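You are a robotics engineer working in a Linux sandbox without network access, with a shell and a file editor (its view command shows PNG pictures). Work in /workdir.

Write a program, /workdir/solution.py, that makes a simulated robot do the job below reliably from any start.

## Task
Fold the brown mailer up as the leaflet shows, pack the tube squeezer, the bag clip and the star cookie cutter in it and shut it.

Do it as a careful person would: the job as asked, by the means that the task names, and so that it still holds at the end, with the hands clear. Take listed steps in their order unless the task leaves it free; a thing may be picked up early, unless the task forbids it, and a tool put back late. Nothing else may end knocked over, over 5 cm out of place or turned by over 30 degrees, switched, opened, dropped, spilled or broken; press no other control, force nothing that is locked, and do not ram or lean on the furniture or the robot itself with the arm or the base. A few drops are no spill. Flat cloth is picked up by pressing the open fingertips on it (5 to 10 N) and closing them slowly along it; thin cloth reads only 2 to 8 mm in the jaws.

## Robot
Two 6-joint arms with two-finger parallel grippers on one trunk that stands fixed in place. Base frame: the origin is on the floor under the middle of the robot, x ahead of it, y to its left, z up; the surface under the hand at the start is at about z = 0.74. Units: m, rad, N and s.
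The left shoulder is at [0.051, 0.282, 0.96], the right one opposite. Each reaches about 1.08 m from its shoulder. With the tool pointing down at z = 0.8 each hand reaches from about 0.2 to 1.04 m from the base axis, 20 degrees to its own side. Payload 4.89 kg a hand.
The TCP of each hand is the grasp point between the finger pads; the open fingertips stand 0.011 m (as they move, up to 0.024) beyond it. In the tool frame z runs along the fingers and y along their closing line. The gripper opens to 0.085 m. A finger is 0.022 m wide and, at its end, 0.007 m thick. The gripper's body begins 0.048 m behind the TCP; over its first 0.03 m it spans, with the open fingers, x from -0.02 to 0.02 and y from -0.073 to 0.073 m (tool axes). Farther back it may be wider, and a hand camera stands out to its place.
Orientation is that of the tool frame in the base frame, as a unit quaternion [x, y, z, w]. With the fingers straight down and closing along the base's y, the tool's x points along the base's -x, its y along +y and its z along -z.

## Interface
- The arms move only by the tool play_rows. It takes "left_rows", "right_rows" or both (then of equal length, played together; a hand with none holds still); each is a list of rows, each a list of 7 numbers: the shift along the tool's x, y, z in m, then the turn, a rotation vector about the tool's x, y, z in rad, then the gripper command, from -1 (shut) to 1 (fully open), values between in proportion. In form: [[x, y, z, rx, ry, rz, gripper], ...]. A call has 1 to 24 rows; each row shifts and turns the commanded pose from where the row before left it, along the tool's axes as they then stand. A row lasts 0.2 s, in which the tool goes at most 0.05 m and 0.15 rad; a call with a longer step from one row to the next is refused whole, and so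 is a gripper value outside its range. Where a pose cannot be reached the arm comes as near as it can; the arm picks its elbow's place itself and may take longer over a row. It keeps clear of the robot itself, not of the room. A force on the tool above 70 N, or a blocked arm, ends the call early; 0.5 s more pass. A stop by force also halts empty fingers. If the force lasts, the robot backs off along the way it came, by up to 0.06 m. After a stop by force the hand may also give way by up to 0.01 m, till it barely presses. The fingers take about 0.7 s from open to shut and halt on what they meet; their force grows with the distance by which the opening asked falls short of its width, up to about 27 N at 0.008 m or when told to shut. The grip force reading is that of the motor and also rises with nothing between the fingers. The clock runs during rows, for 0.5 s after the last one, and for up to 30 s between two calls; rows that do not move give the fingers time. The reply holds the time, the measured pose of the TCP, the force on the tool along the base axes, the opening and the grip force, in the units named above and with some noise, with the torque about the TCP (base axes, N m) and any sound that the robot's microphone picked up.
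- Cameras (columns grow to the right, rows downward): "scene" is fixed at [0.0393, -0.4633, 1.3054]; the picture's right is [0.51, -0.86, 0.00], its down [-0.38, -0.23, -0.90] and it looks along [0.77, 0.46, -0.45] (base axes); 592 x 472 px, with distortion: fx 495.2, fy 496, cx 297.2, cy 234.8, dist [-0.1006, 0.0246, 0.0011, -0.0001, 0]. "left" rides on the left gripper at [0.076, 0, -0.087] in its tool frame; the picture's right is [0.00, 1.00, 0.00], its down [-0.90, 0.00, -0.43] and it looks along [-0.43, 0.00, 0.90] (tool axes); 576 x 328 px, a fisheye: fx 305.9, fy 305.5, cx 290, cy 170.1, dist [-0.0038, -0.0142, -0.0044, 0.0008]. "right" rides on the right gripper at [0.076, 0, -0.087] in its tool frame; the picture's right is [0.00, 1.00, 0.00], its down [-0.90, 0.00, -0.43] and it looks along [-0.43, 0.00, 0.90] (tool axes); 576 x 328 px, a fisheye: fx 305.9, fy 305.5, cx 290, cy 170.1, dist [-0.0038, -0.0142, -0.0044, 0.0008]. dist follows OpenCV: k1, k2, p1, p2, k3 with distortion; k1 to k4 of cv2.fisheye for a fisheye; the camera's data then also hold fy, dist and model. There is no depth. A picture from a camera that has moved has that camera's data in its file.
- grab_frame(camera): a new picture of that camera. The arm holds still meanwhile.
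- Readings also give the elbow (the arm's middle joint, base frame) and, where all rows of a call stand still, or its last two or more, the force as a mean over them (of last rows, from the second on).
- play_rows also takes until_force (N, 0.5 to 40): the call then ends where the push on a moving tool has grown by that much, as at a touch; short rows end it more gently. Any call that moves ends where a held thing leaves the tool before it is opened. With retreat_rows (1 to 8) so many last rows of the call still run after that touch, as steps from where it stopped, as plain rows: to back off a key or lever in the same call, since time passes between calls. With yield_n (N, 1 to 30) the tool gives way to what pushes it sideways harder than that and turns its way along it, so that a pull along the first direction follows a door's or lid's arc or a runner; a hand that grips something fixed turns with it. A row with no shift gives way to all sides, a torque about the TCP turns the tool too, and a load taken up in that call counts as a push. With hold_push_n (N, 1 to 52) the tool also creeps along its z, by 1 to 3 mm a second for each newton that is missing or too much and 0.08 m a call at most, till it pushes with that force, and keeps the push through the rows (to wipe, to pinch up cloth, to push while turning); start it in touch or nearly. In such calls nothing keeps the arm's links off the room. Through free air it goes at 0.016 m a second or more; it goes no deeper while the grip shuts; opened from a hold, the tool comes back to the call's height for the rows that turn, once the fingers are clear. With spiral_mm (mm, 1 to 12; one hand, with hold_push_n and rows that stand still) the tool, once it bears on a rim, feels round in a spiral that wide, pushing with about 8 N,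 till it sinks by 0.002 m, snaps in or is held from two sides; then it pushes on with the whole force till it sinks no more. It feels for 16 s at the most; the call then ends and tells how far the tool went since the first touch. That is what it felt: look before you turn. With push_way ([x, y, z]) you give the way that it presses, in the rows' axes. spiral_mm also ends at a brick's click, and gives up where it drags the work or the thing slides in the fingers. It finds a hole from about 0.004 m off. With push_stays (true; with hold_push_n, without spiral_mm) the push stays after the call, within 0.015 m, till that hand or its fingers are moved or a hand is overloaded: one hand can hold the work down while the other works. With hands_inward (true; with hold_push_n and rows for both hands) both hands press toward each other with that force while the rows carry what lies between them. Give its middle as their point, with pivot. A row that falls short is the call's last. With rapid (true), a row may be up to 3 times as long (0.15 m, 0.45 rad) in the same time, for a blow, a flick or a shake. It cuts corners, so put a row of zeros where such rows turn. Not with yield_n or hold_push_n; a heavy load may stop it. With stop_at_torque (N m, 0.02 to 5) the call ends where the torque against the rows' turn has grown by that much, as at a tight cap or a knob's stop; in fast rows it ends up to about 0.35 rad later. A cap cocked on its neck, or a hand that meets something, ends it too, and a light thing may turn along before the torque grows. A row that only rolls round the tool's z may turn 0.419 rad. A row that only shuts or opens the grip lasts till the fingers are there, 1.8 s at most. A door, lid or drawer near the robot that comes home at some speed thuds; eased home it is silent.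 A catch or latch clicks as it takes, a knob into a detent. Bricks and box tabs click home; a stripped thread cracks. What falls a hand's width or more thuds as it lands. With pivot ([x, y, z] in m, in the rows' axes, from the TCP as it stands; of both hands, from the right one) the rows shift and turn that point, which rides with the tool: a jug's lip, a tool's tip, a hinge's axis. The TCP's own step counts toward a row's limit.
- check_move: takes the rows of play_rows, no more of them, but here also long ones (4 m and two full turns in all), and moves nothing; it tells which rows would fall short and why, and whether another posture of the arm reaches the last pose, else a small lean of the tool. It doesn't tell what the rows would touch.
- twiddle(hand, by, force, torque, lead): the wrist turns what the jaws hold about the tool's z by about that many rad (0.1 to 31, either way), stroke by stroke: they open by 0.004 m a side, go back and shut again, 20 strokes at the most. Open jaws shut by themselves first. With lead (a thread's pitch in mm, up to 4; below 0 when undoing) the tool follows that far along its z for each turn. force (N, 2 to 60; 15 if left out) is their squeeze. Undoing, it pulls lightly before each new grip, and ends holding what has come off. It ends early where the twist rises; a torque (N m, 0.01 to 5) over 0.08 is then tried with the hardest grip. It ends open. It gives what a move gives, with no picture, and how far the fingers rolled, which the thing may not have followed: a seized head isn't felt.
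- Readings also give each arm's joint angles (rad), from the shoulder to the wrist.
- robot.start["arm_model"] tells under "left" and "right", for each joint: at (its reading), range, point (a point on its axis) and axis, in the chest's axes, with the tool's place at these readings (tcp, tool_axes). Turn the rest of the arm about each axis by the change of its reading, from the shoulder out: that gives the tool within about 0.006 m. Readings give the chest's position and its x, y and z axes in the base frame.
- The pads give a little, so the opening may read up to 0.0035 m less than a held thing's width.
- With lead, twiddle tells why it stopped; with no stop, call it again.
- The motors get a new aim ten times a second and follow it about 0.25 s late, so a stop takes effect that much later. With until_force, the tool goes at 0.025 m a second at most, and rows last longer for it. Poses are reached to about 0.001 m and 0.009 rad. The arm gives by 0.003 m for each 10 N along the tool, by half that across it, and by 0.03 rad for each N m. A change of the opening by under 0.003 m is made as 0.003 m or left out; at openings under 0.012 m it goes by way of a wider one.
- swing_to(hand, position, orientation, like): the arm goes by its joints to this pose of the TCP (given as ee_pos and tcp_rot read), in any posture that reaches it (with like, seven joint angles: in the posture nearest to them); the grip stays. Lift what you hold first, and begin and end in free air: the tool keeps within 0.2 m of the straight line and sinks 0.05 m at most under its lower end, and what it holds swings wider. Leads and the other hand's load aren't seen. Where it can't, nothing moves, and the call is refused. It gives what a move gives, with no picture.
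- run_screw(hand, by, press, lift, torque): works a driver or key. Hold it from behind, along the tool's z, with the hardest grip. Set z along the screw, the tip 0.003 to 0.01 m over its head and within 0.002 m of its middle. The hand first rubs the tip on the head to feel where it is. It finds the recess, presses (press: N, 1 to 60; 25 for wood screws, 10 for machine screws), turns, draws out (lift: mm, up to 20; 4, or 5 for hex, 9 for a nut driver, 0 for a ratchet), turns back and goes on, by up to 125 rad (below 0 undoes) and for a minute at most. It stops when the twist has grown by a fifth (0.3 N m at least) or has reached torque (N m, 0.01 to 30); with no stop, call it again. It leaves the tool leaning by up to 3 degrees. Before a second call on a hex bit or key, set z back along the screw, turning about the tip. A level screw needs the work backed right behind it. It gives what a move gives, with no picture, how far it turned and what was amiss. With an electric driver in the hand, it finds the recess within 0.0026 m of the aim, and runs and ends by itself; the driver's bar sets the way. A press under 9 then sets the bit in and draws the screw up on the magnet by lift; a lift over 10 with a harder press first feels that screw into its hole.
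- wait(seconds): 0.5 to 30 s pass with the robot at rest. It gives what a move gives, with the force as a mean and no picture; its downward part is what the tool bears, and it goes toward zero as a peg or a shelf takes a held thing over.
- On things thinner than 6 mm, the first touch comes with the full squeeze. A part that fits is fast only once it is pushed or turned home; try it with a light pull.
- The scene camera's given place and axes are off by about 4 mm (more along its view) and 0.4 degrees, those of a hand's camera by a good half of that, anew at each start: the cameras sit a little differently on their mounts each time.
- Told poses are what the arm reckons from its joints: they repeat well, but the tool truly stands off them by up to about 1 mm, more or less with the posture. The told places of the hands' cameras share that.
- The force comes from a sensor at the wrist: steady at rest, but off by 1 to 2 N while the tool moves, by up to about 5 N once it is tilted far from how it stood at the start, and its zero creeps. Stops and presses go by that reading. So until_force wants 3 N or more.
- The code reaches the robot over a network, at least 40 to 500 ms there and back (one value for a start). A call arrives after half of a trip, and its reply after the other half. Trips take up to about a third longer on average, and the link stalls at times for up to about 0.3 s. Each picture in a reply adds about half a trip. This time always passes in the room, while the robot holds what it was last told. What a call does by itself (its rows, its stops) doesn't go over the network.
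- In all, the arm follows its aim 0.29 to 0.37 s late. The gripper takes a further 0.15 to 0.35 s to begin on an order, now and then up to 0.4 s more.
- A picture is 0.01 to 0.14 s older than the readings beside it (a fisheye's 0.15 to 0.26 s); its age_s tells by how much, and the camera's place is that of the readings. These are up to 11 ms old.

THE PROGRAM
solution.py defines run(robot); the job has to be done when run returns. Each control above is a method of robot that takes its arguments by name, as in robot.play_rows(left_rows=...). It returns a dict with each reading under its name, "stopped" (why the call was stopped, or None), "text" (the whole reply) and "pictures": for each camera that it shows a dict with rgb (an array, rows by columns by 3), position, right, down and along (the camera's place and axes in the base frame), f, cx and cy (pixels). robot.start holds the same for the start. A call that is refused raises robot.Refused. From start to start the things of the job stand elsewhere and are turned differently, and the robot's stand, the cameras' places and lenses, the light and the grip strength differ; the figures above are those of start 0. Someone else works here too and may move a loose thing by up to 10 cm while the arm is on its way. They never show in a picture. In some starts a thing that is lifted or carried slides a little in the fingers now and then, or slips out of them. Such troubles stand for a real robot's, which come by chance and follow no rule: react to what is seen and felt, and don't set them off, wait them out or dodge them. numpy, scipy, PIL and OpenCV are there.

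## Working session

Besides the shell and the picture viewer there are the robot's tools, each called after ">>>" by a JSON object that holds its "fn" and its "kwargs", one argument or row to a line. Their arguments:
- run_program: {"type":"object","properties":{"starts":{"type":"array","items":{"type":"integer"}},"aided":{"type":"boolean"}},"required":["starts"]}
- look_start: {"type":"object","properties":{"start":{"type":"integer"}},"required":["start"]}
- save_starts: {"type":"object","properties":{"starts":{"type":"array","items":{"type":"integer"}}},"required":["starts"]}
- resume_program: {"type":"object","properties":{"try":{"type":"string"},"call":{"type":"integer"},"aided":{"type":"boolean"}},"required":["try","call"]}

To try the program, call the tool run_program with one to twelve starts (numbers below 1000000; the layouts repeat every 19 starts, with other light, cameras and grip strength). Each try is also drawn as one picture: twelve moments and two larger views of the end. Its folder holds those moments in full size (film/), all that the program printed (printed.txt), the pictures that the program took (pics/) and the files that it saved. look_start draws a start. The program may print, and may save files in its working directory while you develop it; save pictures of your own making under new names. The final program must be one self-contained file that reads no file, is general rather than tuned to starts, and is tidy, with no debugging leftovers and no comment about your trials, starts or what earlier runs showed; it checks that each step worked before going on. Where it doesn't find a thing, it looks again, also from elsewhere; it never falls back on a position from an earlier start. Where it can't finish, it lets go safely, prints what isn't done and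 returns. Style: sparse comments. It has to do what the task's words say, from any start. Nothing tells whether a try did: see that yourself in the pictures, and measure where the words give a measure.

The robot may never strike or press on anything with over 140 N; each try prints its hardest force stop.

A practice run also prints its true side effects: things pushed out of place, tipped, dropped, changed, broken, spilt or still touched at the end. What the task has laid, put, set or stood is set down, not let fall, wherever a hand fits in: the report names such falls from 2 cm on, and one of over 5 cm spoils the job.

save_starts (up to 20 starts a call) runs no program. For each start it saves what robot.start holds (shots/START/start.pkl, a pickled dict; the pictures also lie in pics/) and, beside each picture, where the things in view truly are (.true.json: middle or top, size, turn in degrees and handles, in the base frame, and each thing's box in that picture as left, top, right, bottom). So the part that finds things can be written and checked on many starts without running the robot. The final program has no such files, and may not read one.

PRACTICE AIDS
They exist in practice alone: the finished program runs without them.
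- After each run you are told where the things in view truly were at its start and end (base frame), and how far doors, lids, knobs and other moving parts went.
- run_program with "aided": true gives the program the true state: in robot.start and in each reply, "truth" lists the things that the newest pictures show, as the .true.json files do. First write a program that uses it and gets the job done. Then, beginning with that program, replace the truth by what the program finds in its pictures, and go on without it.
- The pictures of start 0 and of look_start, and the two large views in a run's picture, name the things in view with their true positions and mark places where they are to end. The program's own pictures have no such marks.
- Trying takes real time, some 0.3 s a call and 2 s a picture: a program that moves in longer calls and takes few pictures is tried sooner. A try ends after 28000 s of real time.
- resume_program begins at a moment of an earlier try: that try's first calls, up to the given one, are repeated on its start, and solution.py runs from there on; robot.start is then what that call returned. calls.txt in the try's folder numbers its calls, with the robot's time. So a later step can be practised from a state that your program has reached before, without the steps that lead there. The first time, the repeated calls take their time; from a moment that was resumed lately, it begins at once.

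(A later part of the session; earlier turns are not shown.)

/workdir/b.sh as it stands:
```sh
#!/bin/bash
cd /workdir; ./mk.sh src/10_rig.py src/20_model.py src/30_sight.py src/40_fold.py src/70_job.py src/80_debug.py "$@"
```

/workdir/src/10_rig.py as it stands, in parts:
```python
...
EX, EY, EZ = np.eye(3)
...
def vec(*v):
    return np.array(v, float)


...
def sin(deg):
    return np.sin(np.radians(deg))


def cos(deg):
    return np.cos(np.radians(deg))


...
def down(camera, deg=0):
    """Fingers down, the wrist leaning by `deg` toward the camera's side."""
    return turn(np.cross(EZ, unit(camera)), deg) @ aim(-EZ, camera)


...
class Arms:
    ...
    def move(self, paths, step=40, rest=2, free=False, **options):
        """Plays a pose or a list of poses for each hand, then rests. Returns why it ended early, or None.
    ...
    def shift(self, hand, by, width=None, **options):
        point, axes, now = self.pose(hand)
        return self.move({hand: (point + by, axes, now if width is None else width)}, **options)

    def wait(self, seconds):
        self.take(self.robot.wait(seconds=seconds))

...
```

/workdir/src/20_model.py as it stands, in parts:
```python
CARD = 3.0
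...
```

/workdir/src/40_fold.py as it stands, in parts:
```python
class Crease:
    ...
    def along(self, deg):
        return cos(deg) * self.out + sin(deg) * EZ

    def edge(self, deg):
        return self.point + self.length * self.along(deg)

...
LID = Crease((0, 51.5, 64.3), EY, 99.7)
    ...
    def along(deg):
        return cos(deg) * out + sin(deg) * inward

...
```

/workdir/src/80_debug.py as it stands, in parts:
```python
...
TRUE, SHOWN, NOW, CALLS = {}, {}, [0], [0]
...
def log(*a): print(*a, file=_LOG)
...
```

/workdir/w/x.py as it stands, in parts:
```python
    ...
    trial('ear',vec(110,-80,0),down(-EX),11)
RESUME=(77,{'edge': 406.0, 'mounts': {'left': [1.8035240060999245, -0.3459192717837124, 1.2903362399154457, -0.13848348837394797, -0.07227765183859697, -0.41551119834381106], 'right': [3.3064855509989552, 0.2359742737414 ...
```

```bash
cd /workdir; cat src/70_job.py
```

```text
MIDDLE = vec(0, 46, 0)
DRAG_SPOTS = [vec(s * x, y, 0) for s in (1, -1) for x, y in (
    (190, 0), (125, 0), (110, -80), (110, 80), (106, 172), (45, 240), (45, -83), (50, 165), (60, 0))]
SURVEY = (500, 260, 18), (620, 200, 0)
SLOTS = {SQUEEZER: (8, 49), CLIP: (-20, -56), STAR: (-7, -7)}


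class Job:
    def __init__(self, robot):
        self.arms = Arms(robot)
        self.edge = 560
        self.mounts = {hand: np.zeros(6) for hand in HANDS}
        self.place, self.things = None, {}
        self.angles, self.loose = dict.fromkeys(PANELS, 0.0), set()
        self.holder, self.pressed_home = None, False

    # Looking

    def travel(self, poses, frame=ROOM, height=190):
        """Takes the hands up, across and down to poses in `frame`."""
        arms, paths = self.arms, {}
        arms.frame = frame
        for hand, (point, axes, width) in poses.items():
            now, *rest = arms.pose(hand)
            paths[hand] = [(vec(*now[:2], max(now[2], height)), *rest),
                           (vec(*point[:2], max(point[2], height)), axes, width), (point, axes, width)]
        if why := arms.move(paths, free=True):
            raise Failed(f"a hand met something on its way ({why})")

    def view(self, hand):
        arms = self.arms
        picture = arms.robot.grab_frame(camera=hand)["pictures"][hand]
        return View(hand, picture, arms.bulk(hand, False) + arms.bulk(OTHER[hand], True), self.edge)

    def watch(self, hands, camera=None, gap=140):
        """Puts hands on their sides of the mailer and above it, with the cameras outward."""
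        middle = self.place.out(MIDDLE)
        self.travel({hand: (middle + vec(0, gap * SIDE[hand], 260), down(SIDE[hand] * EY if camera is None else camera), OPEN)
                     for hand in hands})

    def survey(self, shift=0):
        """Views of the whole table."""
        self.release()
        views = []
        for x, y, lean in SURVEY:
            self.travel({h: (vec(x - shift, (y + 2 * shift) * SIDE[h], 430), down(-EX, -lean), OPEN) for h in HANDS})
            views += [self.view(hand) for hand in HANDS]
        return views

    def fit_mailer(self, views, place, changes, **options):
        angles = {**self.angles, **changes}
        names = sorted(name for name in self.loose | set(changes) if not name.endswith(("ear", "top", "inner")))

        def model(numbers):
            solids = mailer_solids({**angles, **dict(zip(names, numbers[3:]))})
            return [Frame(*numbers[:3]).out(solid) for solid in solids], self.mounts

        guess = *place.origin[:2], place.yaw, *(angles[name] for name in names)
        doubt = 30, 30, 10, *(20 if name in changes else 6 for name in names)
        numbers, miss = fit(views, MAILER, model, guess, doubt, **options)
        return miss, Frame(*numbers[:3]), {**changes, **dict(zip(names, numbers[3:]))}

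    def locate(self, views, outcomes, anywhere):
        """Fits the mailer to the views, starting from the likeliest of the outcomes (each a set of angles)."""
        fits = []
        for changes in outcomes:
            place = self.place
            if anywhere:
                near, span = (place, 84) if place else (Frame(self.edge + 150, 0, 0), 180)
                solids = mailer_solids({**self.angles, **changes})
                place = search(views, MAILER, solids, near.origin, 6, near.yaw + np.arange(-span, span, 6))
            fits.append((self.fit_mailer(views, place, changes, pitches=(4,)), changes))
        (_, place, angles), changes = min(fits, key=lambda f: f[0][0])
        miss, place, angles = self.fit_mailer(views, place, {name: angles[name] for name in changes})
        if miss < 0.13:
            self.place = place
            self.angles.update(angles)
            self.loose |= set(changes)
        return miss < 0.13

    def look(self, *outcomes):
        """Finds the mailer anew with the free hands, and with it the angles that a step may have left."""
        for attempt in range(4):
            hands = [hand for hand in HANDS if hand != self.holder]
            if attempt % 2:
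                views = self.survey(25 * (attempt - 1))
            else:
                self.watch(hands)
                views = [self.view(hand) for hand in hands]
            found = self.locate(views, outcomes or [{}], False) or self.locate(views, outcomes or [{}], True)
            if found and attempt % 2 == 0:
                self.arms.frame = self.place
                return views
        raise Failed("the mailer cannot be made out")

    def calibrate(self):
        """Works out how the cameras sit on the hands, from views of the flat blank with the hands turned three ways."""
        solids = mailer_solids({})

        def model(numbers):
            return [Frame(*numbers[:3]).out(solid) for solid in solids], dict(zip(HANDS, numbers[3:].reshape(2, 6)))

        for _ in range(2):
            views = self.look()
            self.watch(HANDS, -EX, 120)
            views += [self.view(hand) for hand in HANDS]
            for hand in HANDS:
                middle = self.place.out(MIDDLE) + 260 * EZ
                self.travel({hand: (middle + 50 * SIDE[hand] * EY, down(-SIDE[hand] * EY), OPEN),
                             OTHER[hand]: (middle - 300 * SIDE[hand] * EY, down(-EX), OPEN)})
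                views.append(self.view(hand))
            guess = *self.place.origin[:2], self.place.yaw, *np.zeros(12)
            numbers, miss = fit(views, MAILER, model, guess, (30, 30, 10, *[2, 2, 3, 0.25, 0.25, 0.25] * 2), (2, 1))
            if miss < 0.07 and np.abs(numbers[3:]).max() < 14:
                self.place, self.mounts = Frame(*numbers[:3]), model(numbers)[1]
                return

    def spot(self, thing, views, low=0):
        """Finds a thing in the views; tells whether it was there."""
        solids = thing_solids(thing, low)
        near = self.things[thing].origin if thing in self.things else vec(self.edge + 150, 0, 0)
        place = search(views, thing, solids, near, 4, range(0, REPEAT[thing], 12))
        numbers, miss = fit(views, thing, lambda n: ([Frame(*n).out(solid) for solid in solids], self.mounts),
                            (*place.origin[:2], place.yaw), (30, 30, 30))
        if miss < 0.6:
            self.things[thing] = Frame(*numbers)
        return miss < 0.6

    def seek(self, thing, views=None):
        for shift in (0, 50, -30):
            if self.spot(thing, views or self.survey(shift)):
                return
            views = None
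        raise Failed(f"the {thing} cannot be found")

    def take_stock(self):
        for shift in (0, 50, -30):
            views = self.survey(shift)
            self.edge = table_edge(views)
            views = [View(v.hand, v.picture, v.balls, self.edge) for v in views]
            if self.locate(views, [{}], True):
                break
        else:
            raise Failed("the mailer cannot be found")
        for thing in THINGS:
            self.seek(thing, views)
        self.across = Frame(max(self.edge + 150, 540), 100, 0)
        self.facing = Frame(max(self.edge + 110, 490), 120, -90)

    def until(self, task, done, step, tries=3):
        for _ in range(tries):
            if done():
                return
            step()
        if not done():
            raise Failed(f"could not {task}")

    # Handling the things

    def grip_place(self, thing):
        """The thing's frame, turned to the grip that keeps the fingers off the others and the camera toward the robot."""
        place = self.things[thing]
        others = [(other, p) for other, p in self.things.items() if other != thing]

        def worth(grip):
            tips = grip.out([(0, s * (WIDTH[thing] / 2 + 15), 0) for s in (1, -1)])
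            gaps = [np.linalg.norm(np.maximum(np.abs(p.into(tip)[:2]) - vec(LENGTH[other], WIDTH[other]) / 2, 0))
                    for other, p in others for tip in tips]
            return min(18, *gaps) - abs(grip.yaw) / 20

        grips = [Frame(*place.origin[:2], place.yaw + deg) for deg in range(0, 360, 36 if thing == STAR else 180)]
        grip = max((g for g in grips if abs(g.yaw) < 110), key=worth)
        return grip, worth(grip)

    def inside(self, thing):
        return self.angles["front"] > 45 and (np.abs(self.place.into(self.things[thing].origin)[:2]) < (86, 50)).all()

    def grasp(self, thing, height):
        """Takes a thing, looking at it from close by first. Returns the hand."""
        arms, axes, wide = self.arms, down(-EX), WIDTH[thing] + 22
        for _ in range(8):
            grip, low = self.grip_place(thing)[0], CARD * self.inside(thing)
            hand = "left" if grip.origin[1] > self.facing.origin[1] - 60 else "right"
            self.make_room(OTHER[hand], grip.origin)
            self.travel({hand: (110 * EZ, axes, wide)}, grip, height)
            if not self.spot(thing, [self.view(hand)], low):
                self.seek(thing)
                continue
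            arms.frame = self.grip_place(thing)[0]
            if not arms.frame.near(grip, 25, 180):
                continue
            arms.move({hand: [(80 * EZ, axes, wide), (28 * EZ, axes, wide)]}, step=25, rest=0)
            if not arms.move({hand: ((4 + low) * EZ, axes, wide)}, step=5, rest=1, until_force=8):
                tight = WIDTH[thing] - 14
                sink = finger_length(tight) - finger_length(WIDTH[thing])
                arms.move({hand: ((4 + low - sink) * EZ, axes, tight)}, rest=4)
                if arms.opening(hand) > tight + 4:
                    arms.carrier = hand
                    return hand
            arms.shift(hand, 0 * EZ, wide, rest=3)
        raise Failed(f"could not grip the {thing}")

    def make_room(self, hand, point):
        """Moves an idle hand up and aside if it is near a point."""
        self.arms.frame = ROOM
        tip = self.arms.pose(hand)[0]
        if (tip[1] - point[1]) * SIDE[hand] < 260:
            self.travel({hand: (vec(min(tip[0], 650), point[1] + 300 * SIDE[hand], 260), down(-EX), OPEN)})

    def bring(self, thing, path, to, low):
        """Carries the thing in the hand through points to the frame `to`, sets it down and looks where it lies."""
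        arms, hand, axes = self.arms, self.arms.carrier, down(-EX)
        arms.frame = to
        point, first, tight = arms.pose(hand)
        legs = [(vec(*point[:2], path[0][2]), first, tight)] + [(to.into(p), axes, tight) for p in path]
        if not arms.move({hand: legs}, step=25):
            self.things[thing] = to
            self.spot(thing, [self.view(hand)], path[-1][2] - 4)
            slid = np.clip(to.into(self.things[thing].origin)[0], -20, 20)
            arms.move({hand: [(vec(-slid, 0, z), axes, tight) for z in (path[-1][2], low + 14)]}, rest=0, until_force=5)
        self.set_down(WIDTH[thing] + 7)
        self.things[thing] = Frame(*to.out(arms.tip(hand))[:2], to.yaw)
        arms.move({hand: (vec(*arms.pose(hand)[0][:2], 105), *arms.pose(hand)[1:])}, step=25, free=True)
        self.check(thing, hand, low)

    def set_down(self, width):
        """Lowers what is still in the hand till it rests, and lets go."""
        arms = self.arms
        hand, arms.carrier = arms.carrier, None
        point, axes, tight = arms.pose(hand)
        if arms.opening(hand) > tight + 4:
            arms.move({hand: (vec(*point[:2], 1.5), axes, tight)}, step=2.5, rest=1, until_force=4)
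        arms.shift(hand, 0 * EZ, width, rest=3)

    def in_the_way(self, thing):
        x, y, _ = self.things[thing].origin
        blank = self.place.out(np.vstack(mailer_solids({})))
        swept = np.vstack([blank + way - self.place.out(MIDDLE) for way in self.course()])
        gap = -cv2.pointPolygonTest(cv2.convexHull(swept[:, :2].astype("f4")), (x, y), True)
        return gap < LENGTH[thing] / 2 + 5 or -190 < y < 465

    def park(self, thing):
        hand = self.grasp(thing, 110)
        others = [p.origin for other, p in self.things.items() if other != thing]
        ys = (520, 600) if hand == "left" else (-330, -440)
        spots = [vec(self.edge + x, y, 0) for y in ys for x in (80, 200)]
        spot = max(spots, key=lambda s: min(110, *(np.linalg.norm(s - other) for other in others)))
        self.bring(thing, [spot + 32 * EZ], Frame(*spot[:2], 0), 0)

    def check(self, thing, hand, low=0):
        """Looks at where a thing lies now, from the hand that has just left it."""
        if not self.spot(thing, [self.view(hand)], low):
            self.seek(thing)

    def clear_table(self):
        def blocking():
            return [thing for thing in THINGS if self.in_the_way(thing)]

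        self.until("clear the table", lambda: not blocking(),
                   lambda: self.park(max(blocking(), key=lambda thing: self.grip_place(thing)[1] // 6)), 7)

    # Placing and holding the mailer

    def course(self):
        """The way of the blank's middle to the workplace, keeping away from the back of the table."""
        now, to = self.place.out(MIDDLE), self.across.out(MIDDLE)
        return [now, vec(min(now[0], to[0]), to[1], 0), to]

    def drag(self):
        """Slides and turns the flat blank toward the workplace under two fingers."""
        arms, now, course = self.arms, self.place, self.course()
        spin = np.clip(1.08 * wrap(self.across.yaw - now.yaw), -65, 65)
        way = [(point, 0) for point in course] + [(course[-1], deg) for deg in np.linspace(0, spin, 7)[1:]]
        tracks = [np.array([point + turn(EZ, now.yaw + deg) @ (spot - MIDDLE) for point, deg in way]) for spot in DRAG_SPOTS]
        tracks = [t for t in tracks if t[:, 0].min() > self.edge + 20 and t[:, 0].max() < min(self.edge + 400, 900)]

        def worth(pair):
            reach = max(np.linalg.norm(t[:, :2] - (51, 282 * SIDE[hand]), axis=1).max() for hand, t in zip(HANDS, pair))
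            return (pair[0] - pair[1])[:, 1].min() - 2 * max(reach - 820, 0)

        pair = max(((a, b) for a in tracks for b in tracks), key=worth)

        def poses(index, z):
            return {hand: [(track[i] + z * EZ, turn(EZ, way[i][1] - spin / 2) @ down(-EX), 0) for i in index]
                    for hand, track in zip(HANDS, pair)}

        self.travel({hand: path[0] for hand, path in poses([0], 12).items()}, height=100)
        arms.move(poses([0], -1.5), step=4)
        arms.move(poses(range(1, len(way)), -1.5), step=3)
        arms.move({hand: (arms.pose(hand)[0] + 40 * EZ, *arms.pose(hand)[1:]) for hand in HANDS}, step=15, rest=0)
        self.place = Frame(*(course[-1] - turn(EZ, now.yaw + spin) @ MIDDLE)[:2], now.yaw + spin)
        self.look()

    def lay_across(self):
        def step():
            self.clear_table()
            self.look()
            self.drag()

        self.until("slide the blank into place", lambda: self.place.near(self.across, 25, 6), step, 9)

    def slide(self, to):
        self.release()
        self.make_room("left", self.place.origin)
        self.arms.frame = self.place
        carry(self.arms, to)
        self.place = self.arms.frame
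        self.look()

    def bring_to(self, to):
        """Sees to it that the mailer is at a workplace."""
        if not self.place.near(to, 40, 10):
            self.release()
            if self.angles["front"] < 60:
                self.lay_across()
            else:
                self.until("slide the tray into place", lambda: self.place.near(to, 20, 6), lambda: self.slide(to))

    def hold(self, hand, to, point, axes, push):
        """Holds the mailer down at a workplace with one hand."""
        def step():
            if self.holder:
                self.release()
                self.look()
            self.bring_to(to)
            self.watch(HANDS)
            self.arms.frame, self.holder, meant = self.place, hand, self.place
            firm = press(self.arms, hand, point, axes, push)
            self.look()
            if not (firm and self.place.near(meant, 6, 4)):
                self.release()

        def done():
            self.arms.frame = self.place
            return self.holder == hand and self.place.near(to, 45, 12) and bear(self.arms, hand, push)

        self.until("hold the mailer down", done, step)

    def hold_base(self, hand):
        out = outward(hand)
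        self.hold(hand, self.facing, 32 * out + CARD * EZ, down(out, 15), -38 * EZ)

    def release(self):
        if self.holder:
            hand, self.holder = self.holder, None
            self.arms.shift(hand, 16 * EZ, step=6, rest=0)
            self.arms.shift(hand, 110 * EZ, free=True)

    # Folding

    def fold_front(self):
        def step():
            self.hold("left", self.across, vec(0, 28, CARD), down(EY, 20), -42 * EZ)
            raise_front(self.arms)
            self.release()
            self.look(*({"front": deg, "left front ear": ear, "right front ear": ear}
                        for deg, ear in ((85, -10), (45, 0), (5, 0))))

        self.until("raise the front wall", lambda: self.angles["front"] > 72, step, 4)

    def fold_back(self):
        arms, angles = self.arms, self.angles

        def step():
            self.hold("right", self.across, vec(0, -24, CARD), down(-EY, 4), -34 * EZ)
            if angles["back"] + angles["lid"] < 22:
                lift_lid(arms)
                self.look({"back": 29, "lid": 13}, {"back": 0, "lid": 3})
            else:
                before = {name: angles[name] for name in ("back", "lid")}
                raise_back(arms, angles["back"], angles["lid"])
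                self.release()
                self.look({"back": 80, "lid": -45, "left back ear": -13, "right back ear": -13}, before)

        self.until("raise the back wall", lambda: angles["back"] > 68, step, 6)

    def fold_ears(self, hand):
        ears = {1: f"{hand} back ear", -1: f"{hand} front ear"}

        def step():
            self.hold_base(OTHER[hand])
            before = {name: self.angles[name] for name in ears.values()}
            for end, name in ears.items():
                if before[name] < 60:
                    turn_ear(self.arms, hand, end)
            square = dict.fromkeys(before, 90)
            self.look(square, *({**square, name: deg} for name, deg in before.items()), before)

        self.until(f"turn the {hand} ears in", lambda: min(self.angles[name] for name in ears.values()) > 60, step)

    def fix(self, angles):
        self.angles.update(angles)
        self.loose -= set(angles)

    def fold_side(self, hand):
        arms, angles = self.arms, self.angles
        names = [f"{hand} {part}" for part in ("outer", "top", "inner")]
        outer, top, inner = names

        def state(*degrees):
            return dict(zip(names, degrees))

        def step():
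            self.hold_base(OTHER[hand])
            if angles[outer] < 30 or angles[top] + angles[inner] < 40:
                for end, wall in ((-1, "front"), (1, "back")):
                    if angles[wall] < 84 and angles[outer] < 30:
                        stroke_ear(arms, hand, end)
                arms.shift(hand, 140 * outward(hand), rest=0)
                raise_side(arms, hand)
                self.look(state(50, 18, 42), state(20, 5, 25), state(0, 0, 8))
            else:
                clicked = roll_side(arms, hand, angles[outer], angles[top] + angles[inner])
                self.look(state(90, 84, 96), state(50, 33, 70))
                if clicked and angles[outer] > 80:
                    self.fix({**state(89.6, 84, 96), "front": 89, "back": 89})

        self.until(f"lock the {hand} side wall", lambda: angles[outer] > 80 and outer not in self.loose, step, 7)

    def fold_wing(self, hand):
        name = f"{hand} wing"

        def step():
            self.hold_base(OTHER[hand])
            fold_wing(self.arms, hand, self.angles["back"] + self.angles["lid"])
            self.release()
            self.look({name: 97}, {name: 50}, {name: 5})

        self.until(f"fold the {hand} wing", lambda: self.angles[name] > 92, step)
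        self.fix({name: 98})

    def fold(self):
        self.take_stock()
        self.calibrate()
        self.clear_table()
        self.lay_across()
        self.calibrate()
        self.fold_front()
        self.fold_back()
        for hand in ("right", "left"):
            self.fold_ears(hand)
        for hand in ("left", "right"):
            self.fold_side(hand)
        for hand in ("right", "left"):
            self.fold_wing(hand)

    # Packing and shutting

    def corners(self, thing):
        return self.place.into(self.things[thing].out(np.vstack(thing_solids(thing, 0))))

    def stowed(self, thing):
        """Whether a thing lies in the tray: clear of the flap's way, or too near a side wall to be gripped anew."""
        x, y, _ = self.corners(thing).T
        return self.inside(thing) and (abs(x.mean()) > 30 or -43 < y.min() and y.max() < 54)

    def put_in(self, thing):
        self.look()
        self.bring_to(self.facing)
        hand = self.grasp(thing, 190)
        x, y = SLOTS[thing][0], 3.5
        path = [(x, y, 88)]
        if not self.inside(thing):
            out = outward(hand)[0]
            far = np.linalg.norm(self.things[thing].origin - self.place.origin) > 240
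            path = [(190 * out, -14, 32 if far else 88), (150 * out, -14, 88), (x, -14, 88), (x, y, 76)]
        to = Frame(*self.place.out((x, y, 0))[:2], self.place.yaw + 90)
        self.bring(thing, self.place.out(path), to, CARD)

    def push_aside(self, thing):
        arms, side = self.arms, np.sign(SLOTS[thing][1])
        hand = "right" if side > 0 else "left"
        corners = self.corners(thing)
        y = corners[:, 1].mean()
        start, end = side * ((side * corners[:, 0]).min() - 18), SLOTS[thing][1] - side * (WIDTH[thing] / 2 + 10.5)
        self.make_room(OTHER[hand], self.place.origin)
        self.travel({hand: (vec(start, y, 30), down(-EY), 0)}, self.place, 100)
        if not arms.move({hand: (vec(start, y, 7), down(-EY), 0)}, step=5, rest=0, until_force=6):
            arms.move({hand: [(vec(x, y, 7), down(-EY), 0) for x in (end, end - 6 * side)]}, step=5, rest=0)
        arms.move({hand: [(vec(end - 6 * side, y, 70), down(-EY), 0), (vec(end / 2, y, 110), down(-EY), 60)]}, free=True)
        self.check(thing, hand, CARD)

    def pack(self, thing):
        def done():
            x = self.corners(thing)[:, 0]
            return self.stowed(thing) and (thing == STAR or np.ptp(x) > 65 or x.mean() / SLOTS[thing][1] > 0.9)

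        def step():
            if self.stowed(thing):
                self.push_aside(thing)
            else:
                self.put_in(thing)

        self.until(f"pack the {thing}", done, step, 7)

    def shut(self):
        arms, angles = self.arms, self.angles

        def step():
            self.hold("right", self.facing, vec(99.5, 0, 65), down(EX, 20), vec(-5, 0, -36))
            slope = angles["back"] + angles["lid"]
            if angles["flap"] < 45:
                fold_flap(arms, slope, angles["flap"])
                self.look({"flap": 65}, {"flap": 10})
                return
            if slope < 150:
                lower_lid(arms, slope, angles["flap"])
            self.look({"lid": 90, "flap": 90}, {"lid": 65, "flap": 100}, {"lid": 25, "flap": 70})
            if angles["lid"] > 58:
                press(arms, "left", vec(0, -28, 65), down(-EX), -10 * EZ)
                arms.wait(4)
                self.pressed_home = arms.tip("left")[2] < 65
                arms.shift("left", 40 * EZ, step=10, rest=0)
                self.release()
                self.look({"lid": 91, "flap": 89}, {"lid": 65, "flap": 100}, {"lid": 25, "flap": 70})

        self.look()
        self.make_room("right", self.place.origin)
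        self.travel({"left": (vec(0, -8, 110), down(-EY), OPEN)}, self.place)
        for thing in THINGS:
            self.check(thing, "left", CARD)
        for thing in THINGS:
            if not self.stowed(thing):
                self.pack(thing)
        self.until("shut the lid", lambda: self.pressed_home and angles["lid"] > 80, step, 6)

    def let_go(self):
        if self.arms.carrier:
            self.set_down(60)
        self.release()
        for hand in HANDS:
            point, axes, width = self.arms.pose(hand)
            self.arms.move({hand: [(point, axes, max(width, 24)), (vec(*point[:2], max(point[2], 230)), axes, max(width, 24))]})


def run(robot):
    job = Job(robot)
    steps = [("fold the mailer", job.fold), *((f"pack the {t}", lambda t=t: job.pack(t)) for t in THINGS),
             ("shut the mailer", job.shut)]
    try:
        while steps:
            steps[0][1]()
            steps.pop(0)
    except (Failed, robot.Refused) as reason:
        print(f"Stopped: {reason}. Not done: {', '.join(name for name, _ in steps)}.")
        job.let_go()
```

```bash
cd /workdir; ls start0/pics w runs | head -150; cat src/80_debug.py; cat w/res.py w/tail.sh
```

```text
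runs:
002_start0
003_start4
004_start4
005_start4
006_start4
007_start4
008_start4
009_start4
010_start4
011_start4
012_start4
013_start4
014_start4
015_start0
015_start1
015_start2
015_start3
015_start4
015_start5
015_start6
015_start7
015_start8
015_start9
016_start4
017_start4
018_start4
019_start4
020_start4
021_start4
022_start4
023_start4
024_start4
025_start4
026_start4
027_start4
028_start4
029_start4
030_start4
031_start4
032_start4
033_start4
034_start0
034_start2
034_start4
035_start0
035_start1
035_start2
035_start3
035_start4
035_start9
036_start9
037_start9
038_start10
038_start11
038_start12
038_start13
038_start14
038_start15
038_start16
038_start18
038_start5
038_start6
038_start7
038_start8
043_start19
043_start20
043_start21
043_start22
043_start23
043_start28
043_start29
043_start30
043_start32
043_start35
043_start36
043_start37
044_start28
045_start28
046_start28
047_start28

start0/pics:
000_left.json
000_left.png
000_right.json
000_right.png
000_scene.json
000_scene.png

w:
a.png
b.png
base.py
cam.py
col.py
jumps.py
lib.py
m0.png
m12.png
m18.png
m6.png
mock.py
mos.py
pr.sh
res.py
t1.py
t2.py
t3.py
t4.py
t5.py
t6.py
t7.py
t8.py
tab.py
tail.sh
x.py


# ---- debug layer (not in the final program) ----
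import pickle, sys, time, traceback
np.set_printoptions(precision=1, suppress=True, linewidth=220)
TRUE, SHOWN, NOW, CALLS = {}, {}, [0], [0]
_LOG = open('log.txt', 'w', buffering=1)
def log(*a): print(*a, file=_LOG)
_N = {'front wall': 'front', 'back wall': 'back', 'lid': 'lid', 'tuck flap': 'flap'}
for _h in HANDS:
    _N.update({f'{_h} {a}': f'{_h} {b}' for a, b in (('front ear', 'front ear'), ('back ear', 'back ear'), ('lid wing', 'wing'), ('outer wall', 'outer'), ('wall top', 'top'), ('inner wall', 'inner'))})
def _short(n): return ''.join(w[0] for w in n.split()) if ' ' in n else n
def _note(r):
    for t in r.get('truth', []):
        n = t['name'].replace('brown mailer ', ''); TRUE[_N.get(n, n)] = dict(t, at=NOW[0])
def _true(n):
    t = TRUE.get(n); return t and Frame(1000 * t['centre'][0], 1000 * t['centre'][1], t['yaw'])
def _who():
    f, o = sys._getframe(2), []
    while f and len(o) < 2:
        n = f.f_code.co_name
        if n not in ('move', 'shift', 'wait', 'take', '_move', 'until', '<lambda>', 'step', 'w'): o.append(n if o else f'{n}:{f.f_lineno}')
        f = f.f_back
    return '<'.join(o)
class _Robot:
    def __init__(s, r): s.r = r; s.start = r.start; s.Refused = r.Refused; _note(r.start); s.aided = 'truth' in r.start
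    def __getattr__(s, n):
        def call(**k):
            CALLS[0] += 1; r = getattr(s.r, n)(**k); NOW[0] = r.get('time_s', NOW[0]); _note(r)
            if n != 'grab_frame':
                ex = [l[:170] for l in r['text'].split('\n') if l and not l.startswith(('time_s', 'left_', 'right_', 'chest', 'left joints', 'right joints', 'head pan', 'picture', 'camera', 'stops so far'))]
                if ex: log('  NOTE', CALLS[0], ex)
            return r
        return call
_move0 = Arms.move
def _move(a, paths, **k):
    why = _move0(a, paths, **k); o = f"{CALLS[0]} {NOW[0]:.0f}s {_who()}"
    for h in paths: o += f" {h[0]}{a.tip(h)} F{a.force(h).round().astype(int)} w{a.opening(h):.0f}"
    for h in HANDS:
        if h not in paths and a.tip(h)[2] < 70 and abs(a.force(h)[2] - SHOWN.get(h, 0)) > 5: SHOWN[h] = a.force(h)[2]; o += f" hold{a.force(h).round().astype(int)}"
    for n in PANELS:
        v = TRUE.get(n, {}).get('now')
        if v is not None and abs(v - SHOWN.get(n, 0)) > 1.5: SHOWN[n] = v; o += f" {_short(n)}={v:.0f}"
    for n in (MAILER, *THINGS):
        f = _true(n)
        if f and (n not in SHOWN or not f.near(SHOWN[n], 1.3, 1.5)): SHOWN[n] = f; o += f" {n.split()[-1]}@{f.origin[0]:.0f},{f.origin[1]:.0f},{f.yaw:.0f}"
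    log(o); return why
Arms.move = _move
def _wrap(name, after):
    f = getattr(Job, name)
    def w(j, *a, **k):
        r = f(j, *a, **k); after(j, r, *a, **k); return r
    setattr(Job, name, w)
_K = [0]
def _dump(j, views, tag, **k):
    _K[0] += 1
    pickle.dump(dict(views=[(v.hand, v.picture, v.balls, v.edge) for v in views], true=dict(TRUE), now=NOW[0], mounts=j.mounts, **k), open(f'v{_K[0]:03d}_{tag}.pkl', 'wb')); return f'v{_K[0]:03d}'
def _err(f, n):
    t = _true(n)
    return f"err{t.into(f.origin)[:2]}{wrap(f.yaw - t.yaw, REPEAT.get(n, 360) if n != STAR else 36):.1f}" if t else ''
_fm, _MISS = Job.fit_mailer, []
def _fit_mailer(j, *a, **k):
    r = _fm(j, *a, **k); _MISS.append(round(float(r[0]), 3)); return r
Job.fit_mailer = _fit_mailer
_loc = Job.locate
def _locate(j, views, outcomes, anywhere):
    tag = _dump(j, views, 'box', outcomes=outcomes, place=j.place and (*j.place.origin[:2], j.place.yaw), angles=dict(j.angles), loose=set(j.loose))
    _MISS.clear(); t0 = time.process_time(); ok = _loc(j, views, outcomes, anywhere)
    o = f"LOOK {CALLS[0]} {tag} {'ok' if ok else 'BAD'}{' any' * anywhere} miss{_MISS} cpu{time.process_time() - t0:.1f}"
    if j.place: o += f" at{j.place.origin[:2]}{j.place.yaw:.1f} {_err(j.place, MAILER)}"
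    for n in sorted(n for n in j.loose if 'ear' not in n or n in outcomes[0]): o += f" {_short(n)}={j.angles[n]:.0f}" + (f"/{TRUE[n]['now']:.0f}" + '?' * (TRUE[n]['at'] != NOW[0]) if n in TRUE else '')
    log(o)
    if j.arms.robot.aided and not anywhere: j.arms.robot.grab_frame(camera='scene')
    _save(j); return ok
Job.locate = _locate
def _save(j):
    d = {k: v for k, v in j.__dict__.items() if k != 'arms'}
    fr = lambda v: ('F', *v.origin[:2], v.yaw) if isinstance(v, Frame) else {k: fr(x) for k, x in v.items()} if isinstance(v, dict) else v.tolist() if isinstance(v, np.ndarray) else float(v) if isinstance(v, np.floating) else v
    with open('states.txt', 'a') as f: print(CALLS[0], repr(fr(d)).replace('np.float64', '').replace('np.float32', ''), file=f)
def _spot(j, ok, thing, views, low=0):
    tag = _dump(j, views, 'thing', thing=thing, low=low); f = j.things.get(thing)
    log(f"SPOT {CALLS[0]} {tag} {thing} {'ok' if ok else 'BAD'}" + (f" at{f.origin[:2]}{f.yaw:.0f} {_err(f, thing)}" if f else '')); _save(j)
_wrap('spot', _spot)
_wrap('calibrate', lambda j, r: log('CAL', j.mounts, _err(j.place, MAILER)))
_wrap('take_stock', lambda j, r: log('EDGE', j.edge))
_fit0 = fit
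def fit(views, what, model, guess, doubt, *a, **k):
    r = _fit0(views, what, model, guess, doubt, *a, **k)
    if len(guess) == 15 and len(views) == 6: _dump(type('J', (), {'mounts': None}), views, 'cal', guess=guess); log('  calmiss', round(float(r[1]), 3))
    elif what != MAILER: log('  miss', round(float(r[1]), 2))
    return r
_run = run
def _restore(j, d):
    fr = lambda v: Frame(*v[1:]) if isinstance(v, tuple) and v[0] == 'F' else {k: fr(x) for k, x in v.items()} if isinstance(v, dict) else np.array(v) if isinstance(v, list) else v
    j.__dict__.update(fr(d))
    if j.holder:
        p, R = j.arms.goal[j.holder]; j.arms.goal[j.holder] = p - 12 * EZ, R
def run(robot):
    r = _Robot(robot)
    try:
        if 'RESUME' in globals():
            CALLS[0] = RESUME[0]; j = Job(r); _restore(j, RESUME[1]); r.grab_frame(camera='scene')
            try: RESUME[2](j)
            except Failed as e: print('Failed', e); j.let_go()
        else: _run(r)
    except Exception: traceback.print_exc(file=_LOG); print(traceback.format_exc()[-600:])
    print('end', CALLS[0], NOW[0])
import sys
run,call=sys.argv[1],int(sys.argv[2]); body=sys.stdin.read()
st=[l for l in open(f'/workdir/runs/{run}/states.txt') if int(l.split()[0])<=call][-1].split(' ',1)[1].strip()
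open('/workdir/w/x.py','w').write(f"\n\ndef _go(j):\n    a = j.arms\n"+''.join('    '+l+'\n' for l in body.splitlines())+f"RESUME=({call},{st},_go)\n")
#!/bin/bash
# tail.sh RUN PATTERN N : from the first line matching PATTERN
sed -n "/$2/,\$p" /workdir/runs/$1/log.txt | grep -v 'travel:.*watch\|release\|press:\|bear:\|^  miss 0\|prise:\|changed by as much' | cut -c1-${4:-190} | head -${3:-40}
```

View /workdir/start0/pics/000_scene.png

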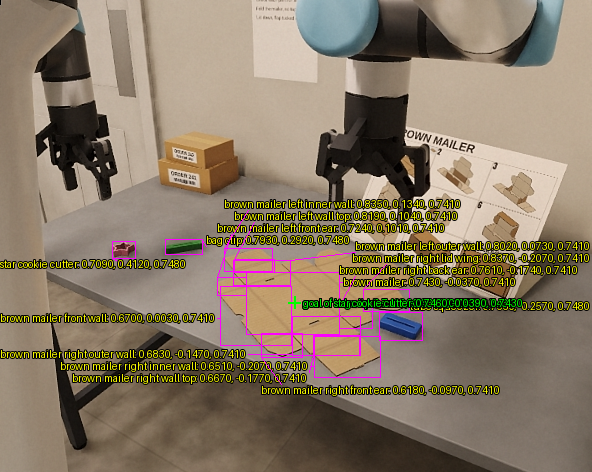

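```bash
cd /workdir; ls runs/043_start19 | head -20; ls runs/043_start19/film; ls runs/043_start19/pics | head -12; w/tail.sh 043_start20 'fold_flap' 70 200
```

```text
calls.txt
film
film.png
log.txt
pics
printed.txt
solution.py
states.txt
v001_box.pkl
v002_thing.pkl
v003_thing.pkl
v004_thing.pkl
v005_box.pkl
v006_cal.pkl
v007_thing.pkl
v008_thing.pkl
v009_thing.pkl
v010_thing.pkl
v011_thing.pkl
v012_thing.pkl
00_0s.png
01_78s.png
02_127s.png
03_209s.png
04_308s.png
05_453s.png
06_523s.png
07_627s.png
08_705s.png
09_819s.png
10_897s.png
11_941s.png
000_left.json
000_left.png
000_right.json
000_right.png
000_scene.json
000_scene.png
002_left.json
002_left.png
003_right.json
003_right.png
006_left.json
006_left.png
401 969s fold_flap:648<shut l[-19.1 150.  154.8] F[0 0 1] w64
402 972s fold_flap:649<shut l[-19.6 121.9 163.8] F[ 0 -2  1] w3 back=90 lid=-42 flap=32 clip@523,181,-177
403 977s fold_flap:652<shut l[-20.3  93.1 147.6] F[2 1 2] w3 flap=112 mailer@520,122,-88 cutter@521,124,-33
405 985s fold_flap:655<shut l[-20.1 107.2 161. ] F[-2  0  0] w3 lid=-44 flap=68
406 988s fold_flap:656<shut l[-19.6  87.6 204.4] F[ 0  0 -1] w40 flap=65
LOOK 408 v058 ok miss[0.015, 0.016, 0.017] cpu0.2 at[522.5 122.6]-88.6 err[0.5 2.5]0.4 flap=65/65 lid=-41/-44
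410 996s lower_lid:674<shut l[ 16.  153.6 175. ] F[0 1 0] w60 squeezer@524,72,0
412 1006s lower_lid:675<shut l[14.  -9.7 86. ] F[-2 -2  8] w62 lid=51 flap=114
413 1010s lower_lid:677<shut l[ 14.  -12.2  76.9] F[-3 11 27] w81 back=91 lid=56 flap=104
  NOTE 415 ['stopped in row 3 (left hand): the held thing left the tool; the commanded pose is now the measured one']
416 1017s lower_lid:679<shut l[ 15.3 -20.4 122.3] F[0 0 1] w73 hold[0 0 2] lid=38 flap=76 cutter@520,125,-33
LOOK 418 v059 ok miss[0.174, 0.01, 0.009, 0.009] cpu0.2 at[521.8 123.3]-88.5 err[0.8 1.8]-0.5 flap=57/67 lid=30/25
423 1030s lower_lid:674<shut l[ 14.9 -17.9 167.5] F[0 1 0] w26 hold[ 6 -1 32] cutter@521,126,-33
424 1034s lower_lid:675<shut l[ 14.8 -10.5  83.7] F[-1 -3  3] w60 lid=58 flap=115
425 1038s lower_lid:677<shut l[ 15.1 -19.1  64.5] F[0 1 6] w76 lid=89 flap=90
427 1043s lower_lid:679<shut l[ 14.9 -20.7 121.2] F[0 0 0] w74
LOOK 429 v060 ok miss[0.016, 0.016, 0.093, 0.013] cpu0.2 at[522.7 124.8]-88.4 err[0.3 2.7]-0.4 flap=90/90 lid=90/90
436 1062s shut:1206<run l[ -0.2 -28.4  98.8] F[0 0 0] w0 mailer@520,126,-88
LOOK 441 v061 ok miss[0.036, 0.035, 0.16, 0.024] cpu0.3 at[521.  125.9]-88.9 err[0.1 2. ]0.1 flap=100/88? lid=83/92
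```

```bash
cd /workdir; python3 - <<'E'
from PIL import Image
im=Image.open('runs/043_start19/film/10_897s.png'); print(im.size)
import glob
fs=sorted(glob.glob('runs/043_start19/pics/*scene.png')); print(len(fs))
im=Image.open(fs[6]).crop((340,90,592,320)).resize((1008,920),Image.LANCZOS); im.save('w/a.png')
E
```

```text
(640, 400)
35
```

View /workdir/w/a.png

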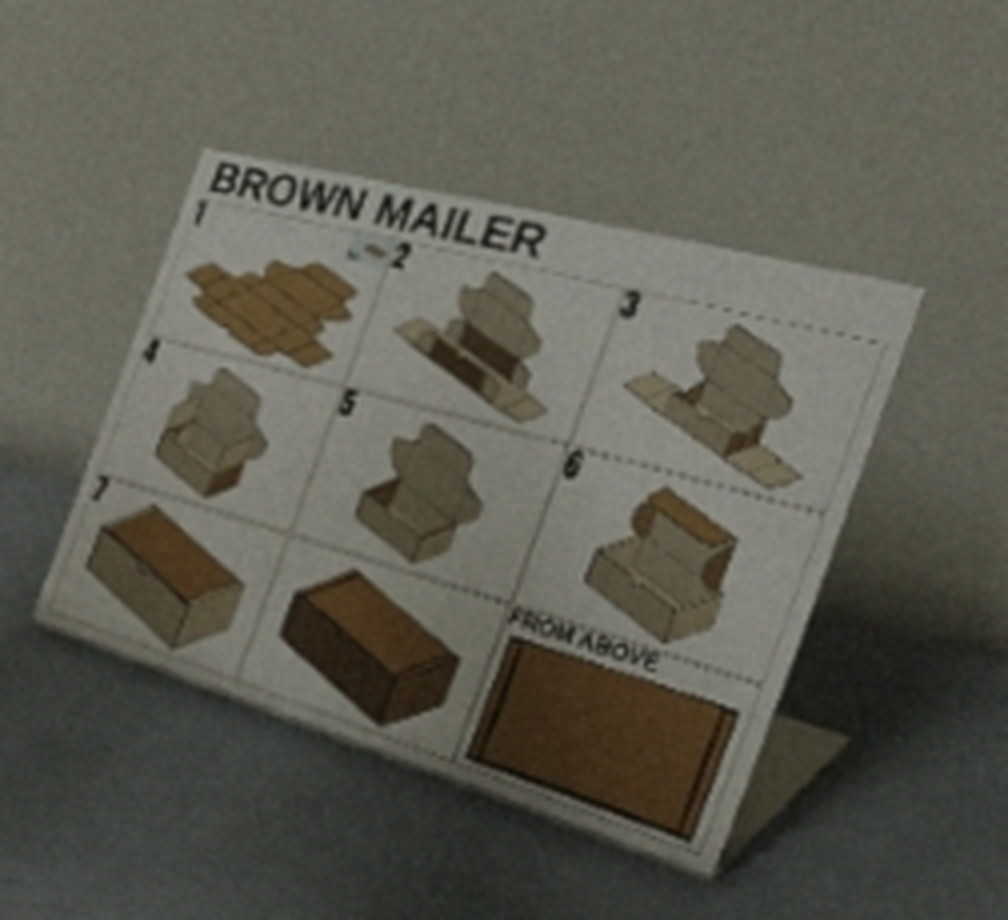

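View /workdir/runs/043_start19/film.png

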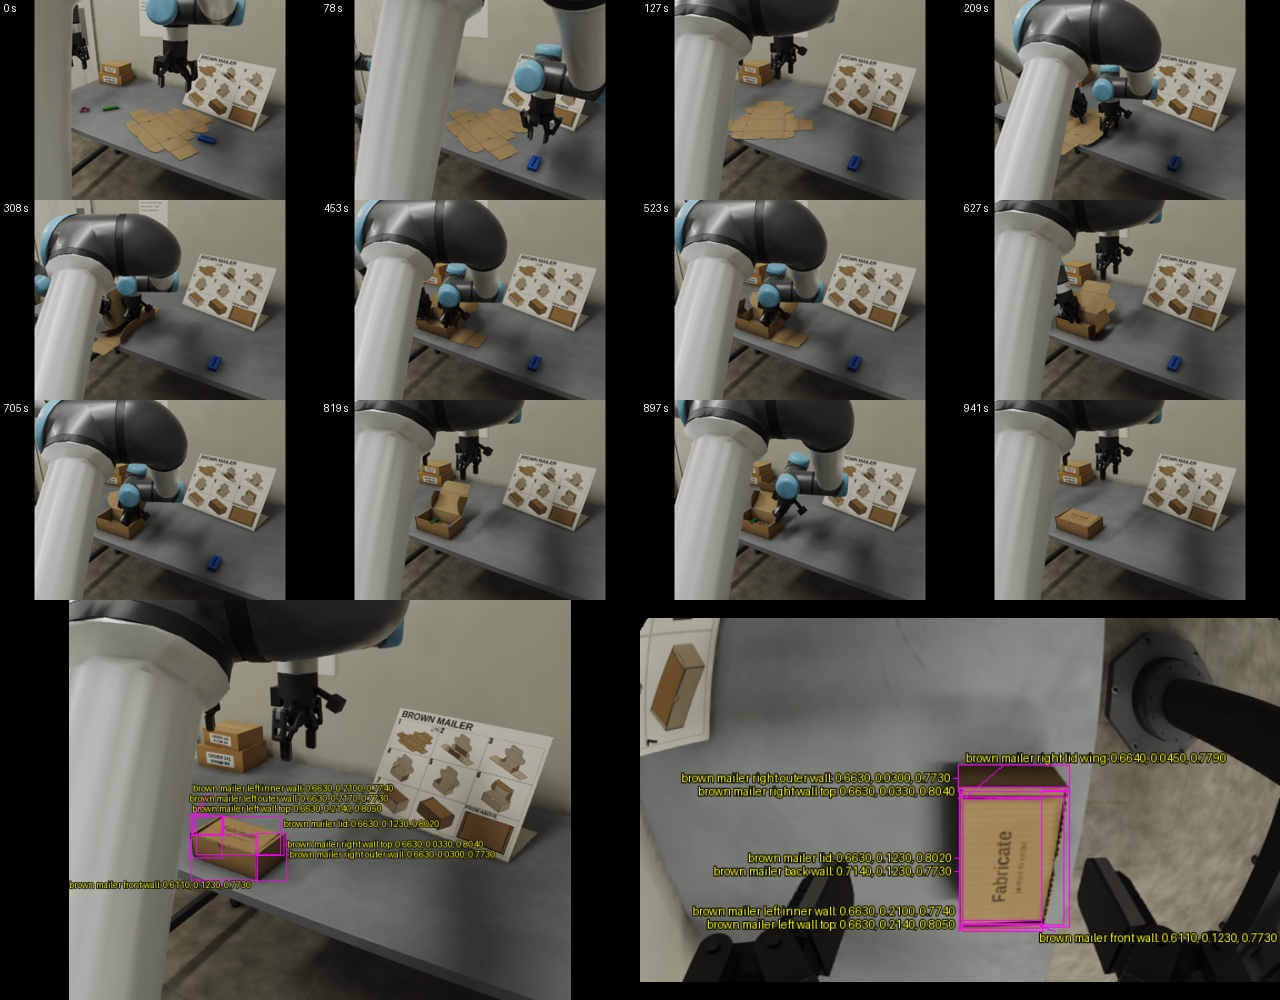

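```bash
cd /workdir; for r in runs/043_* runs/038_*; do echo "$r: $(grep -h -B3 'lower_lid:67[5]\|lower_lid:67[7]' $r/log.txt | grep 'lower_lid:67[57]\|LOOK' | sed 's/.*err/err/; s/.*<shut//' | cut -c1-70 | tr '\n' '|')"; done | grep -v ': $'
```

```text
runs/043_start19: err[0.7 1.9]0.8 flap=64/66 lid=-41/-44| l[ 16.1 -10.   85.3] F[ 0 -2  8] w62 lid=54 flap=114| l[ 15.8 -18.9  65.2] F[-1  1  7] w75 lid=86 flap=93|
runs/043_start20: err[0.5 2.5]0.4 flap=65/65 lid=-41/-44| l[14.  -9.7 86. ] F[-2 -2  8] w62 lid=51 flap=114| l[ 14.  -12.2  76.9] F[-3 11 27] w81 back=91 lid=56 flap=104| l[ 14.8 -10.5  83.7] F[-1 -3  3] w60 lid=58 flap=115| l[ 15.1 -19.1  64.5] F[0 1 6] w76 lid=89 flap=90|
runs/043_start21: err[-1.4  1.2]0.2 flap=61/65 lid=-41/-45| l[ 15.1 -10.   86.7] F[ 0 -2  8] w62 lid=54 flap=112 squeezer@485,70,| l[ 15.3 -18.8  65.2] F[0 2 6] w75 lid=86 flap=94 clip@488,180,-1|
runs/043_start22: err[0.1 1.6]0.5 flap=65/67 lid=-42/-45| l[14.2 -9.1 87.1] F[0 1 9] w62 lid=50 flap=115| l[ 14.2 -19.   64.6] F[2 3 7] w75 lid=87 flap=93|
runs/043_start23: err[-1.5  1. ]-0.4 flap=64/65 lid=-41/-44| l[ 14.3 -10.4  86.2] F[-2 -3  8] w61 lid=54 flap=112| l[ 14.1 -19.7  64.4] F[0 0 5] w74 lid=88 flap=92|
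runs/043_start28: err[0.9 1.5]-0.1 flap=59/65 lid=-40/-43| l[ 15.1 -11.5  83.8] F[-1 -4  3] w60 lid=59 flap=112| l[ 15.4 -20.2  64.3] F[-1  0  5] w75 back=91 lid=89 flap=91|
runs/043_start29: err[-2.9  2.7]-0.6 flap=61/65 lid=-41/-46| l[ 14.9 -10.4  86. ] F[-1 -2  7] w61 lid=54 flap=113 mailer@515,126,-| l[ 14.7 -19.5  65.5] F[-3  1  7] w75 back=91 lid=88 flap=92|
runs/043_start30: err[-1.6  0.8]0.1 flap=62/66 lid=-42/-44| l[ 14.9 -10.4  84.1] F[ 0 -2  7] w62 lid=56 flap=112| l[ 15.  -18.7  64.2] F[-1  2  7] w75 lid=88 flap=92|
runs/043_start32: err[-1.3  0.8]0.5 flap=60/66 lid=-40/-45| l[13.3 -9.8 84.5] F[-1 -3  6] w61 lid=55 flap=114| l[ 13.6 -18.7  63.7] F[0 0 7] w74 lid=91 flap=88|
runs/043_start35: err[0.9 2.3]-0.0 flap=63/65 lid=-41/-44| l[ 15.8 -11.2  83.4] F[ 0 -4  5] w60 lid=58 flap=114 squeezer@578,67,| l[ 16.1 -19.4  63.8] F[0 0 7] w74 lid=91 flap=88|
runs/043_start36: err[-0.8  1.4]0.1 flap=62/66 lid=-41/-45| l[ 14.4 -11.1  83.2] F[-1 -4  3] w61 lid=60 flap=112 clip@525,180,-18| l[ 14.7 -19.4  64.1] F[0 0 7] w74 back=91 lid=92 flap=88|
runs/043_start37: err[0.8 2.7]0.2 flap=61/65 lid=-42/-44| l[ 14.9 -10.   84. ] F[ 0 -4  4] w62 back=90 lid=55 flap=115| l[ 14.5 -18.8  64.5] F[0 1 7] w74 lid=87 flap=92 mailer@616,122,-90|
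runs/038_start11: err[-1.  2.]0.5 flap=66/66 lw=99/100 lid=-42/-45 rw=89/100| l[ 15.9 -19.8  64.5] F[-1  1  6] w75 lid=88 flap=92| l[ 15.2 -20.3 121.3] F[ 0  0 -1] w74|
runs/038_start12: err[-1.5  1.5]-0.3 flap=65/66 lw=97/100 lid=-43/-45 rw=95/100| l[ 14.4 -19.5  64.9] F[0 2 7] w75 back=91 lid=87 flap=93 mailer@521,1| l[ 14.6 -20.8 121.8] F[0 0 0] w74|
runs/038_start13: err[-0.8  0.9]0.4 flap=64/66 lw=94/99 lid=-41/-45 rw=97/99| l[ 14.1 -19.1  63.9] F[-1  0  7] w74 lid=88 flap=92| l[ 15.6 -20.3 122.5] F[-1  0  0] w73 hold[ 2 -1  5] squeezer@616,69,-|
runs/038_start14: err[1.6 0.3]0.1 flap=64/66 lw=97/99 lid=-42/-45 rw=94/100| l[ 14.6 -20.2  64.4] F[-2  2  7] w74 lid=88 flap=92| l[ 14.8 -21.6 121.7] F[-1  0  0] w74|
runs/038_start15: err[0.1 1. ]0.1 flap=60/65 lw=94/99 lid=-40/-44 rw=95/99| l[ 14.7 -18.8  63.2] F[0 0 5] w74 back=91 lid=91 flap=89| l[ 14.4 -20.1 121.2] F[0 0 0] w73|
runs/038_start16: err[1.5 1.8]0.8 flap=65/65 lw=100/100 lid=-41/-44 rw=94/99| l[ 14.3 -20.3  66. ] F[-3  2  7] w74 lid=86 flap=93 cutter@571,121,36| l[ 14.  -21.3 122.6] F[0 0 0] w73|
runs/038_start5: err[0.9 1.1]-0.0 flap=67/66 lw=94/100 lid=-42/-45 rw=92/98| l[ 14.3 -18.9  64.4] F[0 1 6] w74 lid=87 flap=92| l[ 13.8 -20.4 121.7] F[0 0 0] w73|
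runs/038_start6: err[0.7 0.8]0.0 flap=64/66 lw=96/100 lid=-41/-44 rw=94/99| l[ 15.3 -19.6  63.4] F[0 2 6] w72 lid=90 flap=90| l[ 15.6 -20.9 121. ] F[0 1 0] w72 lid=91 flap=88|
runs/038_start7: err[-1.8  2.4]0.5 flap=65/66 lw=96/100 lid=-43/-45 rw=97/100| l[ 15.6 -19.   65.7] F[-1  1  7] w74 lid=86 flap=94 clip@494,185,-179| l[ 15.6 -20.5 122.6] F[ 0 -1  0] w73 mailer@489,126,-90|
runs/038_start8: err[-0.8  0.2]0.4 flap=65/66 lw=92/99 lid=-42/-45 rw=94/99| l[ 14.8 -19.4  64.8] F[2 0 7] w75 lid=87 flap=92 cutter@491,134,143| l[ 14.4 -20.5 121.3] F[ 0 -1  0] w74|
```

```bash
cd /workdir; python3 w/res.py 043_start20 408 <<'E'
a.frame = j.place
lid, flap = j.angles["back"] + j.angles["lid"], j.angles["flap"]
axes = down(-EX)
def pose(lid, flap, clear=0, above=0):
    near = LID.edge(lid) + 33 * LID.along(lid + flap) + (CARD / 2 + clear) * LID.along(lid + flap - 90)
    near += np.interp(lid + flap, [160, 180], [7, 0]) * EY
    width = 60
    if lid > 110:
        far = LID.point[1] + (near[2] - LID.point[2] + 1.5 / cos(lid)) * cos(lid) / sin(lid)
        width = np.clip(far - near[1], 20, 60)
    return near + vec(15, width / 2, above), axes, width
course = (70, 76), (90, 84), (110, 96), (125, 108), (140, 113), (149, 113)
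knots = [(lid, flap + 3)] + [k for k in course if k[0] > lid + 10]
a.move({"left": [pose(*knots[0], 14, 34), pose(*knots[0], 14)]}, step=25, free=True)
a.move({"left": [pose(*k) for p, q in zip(knots, knots[1:]) for k in np.linspace(p, q, 5)[1:]]}, step=8)
ends = (-40, 19, 80), (-40, 18, 78), (-40, 17, 76), (-43, 17, 74), (-46, 17, 73), (-50, 17, 72), (-57, 16, 70), (-57, 16, 62)
for near, far, z in ends:
    a.move({"left": [(vec(15, (near + far) / 2, z), axes, far - near)]}, step=3)
    log(near, far, z, {n: TRUE[n]['now'] for n in ('lid', 'flap', 'back', 'front', 'left wing', 'right wing')})
a.wait(2)
a.shift("left", 60 * EZ, step=15, free=True)
E
./b.sh w/x.py
```

```text
built
```

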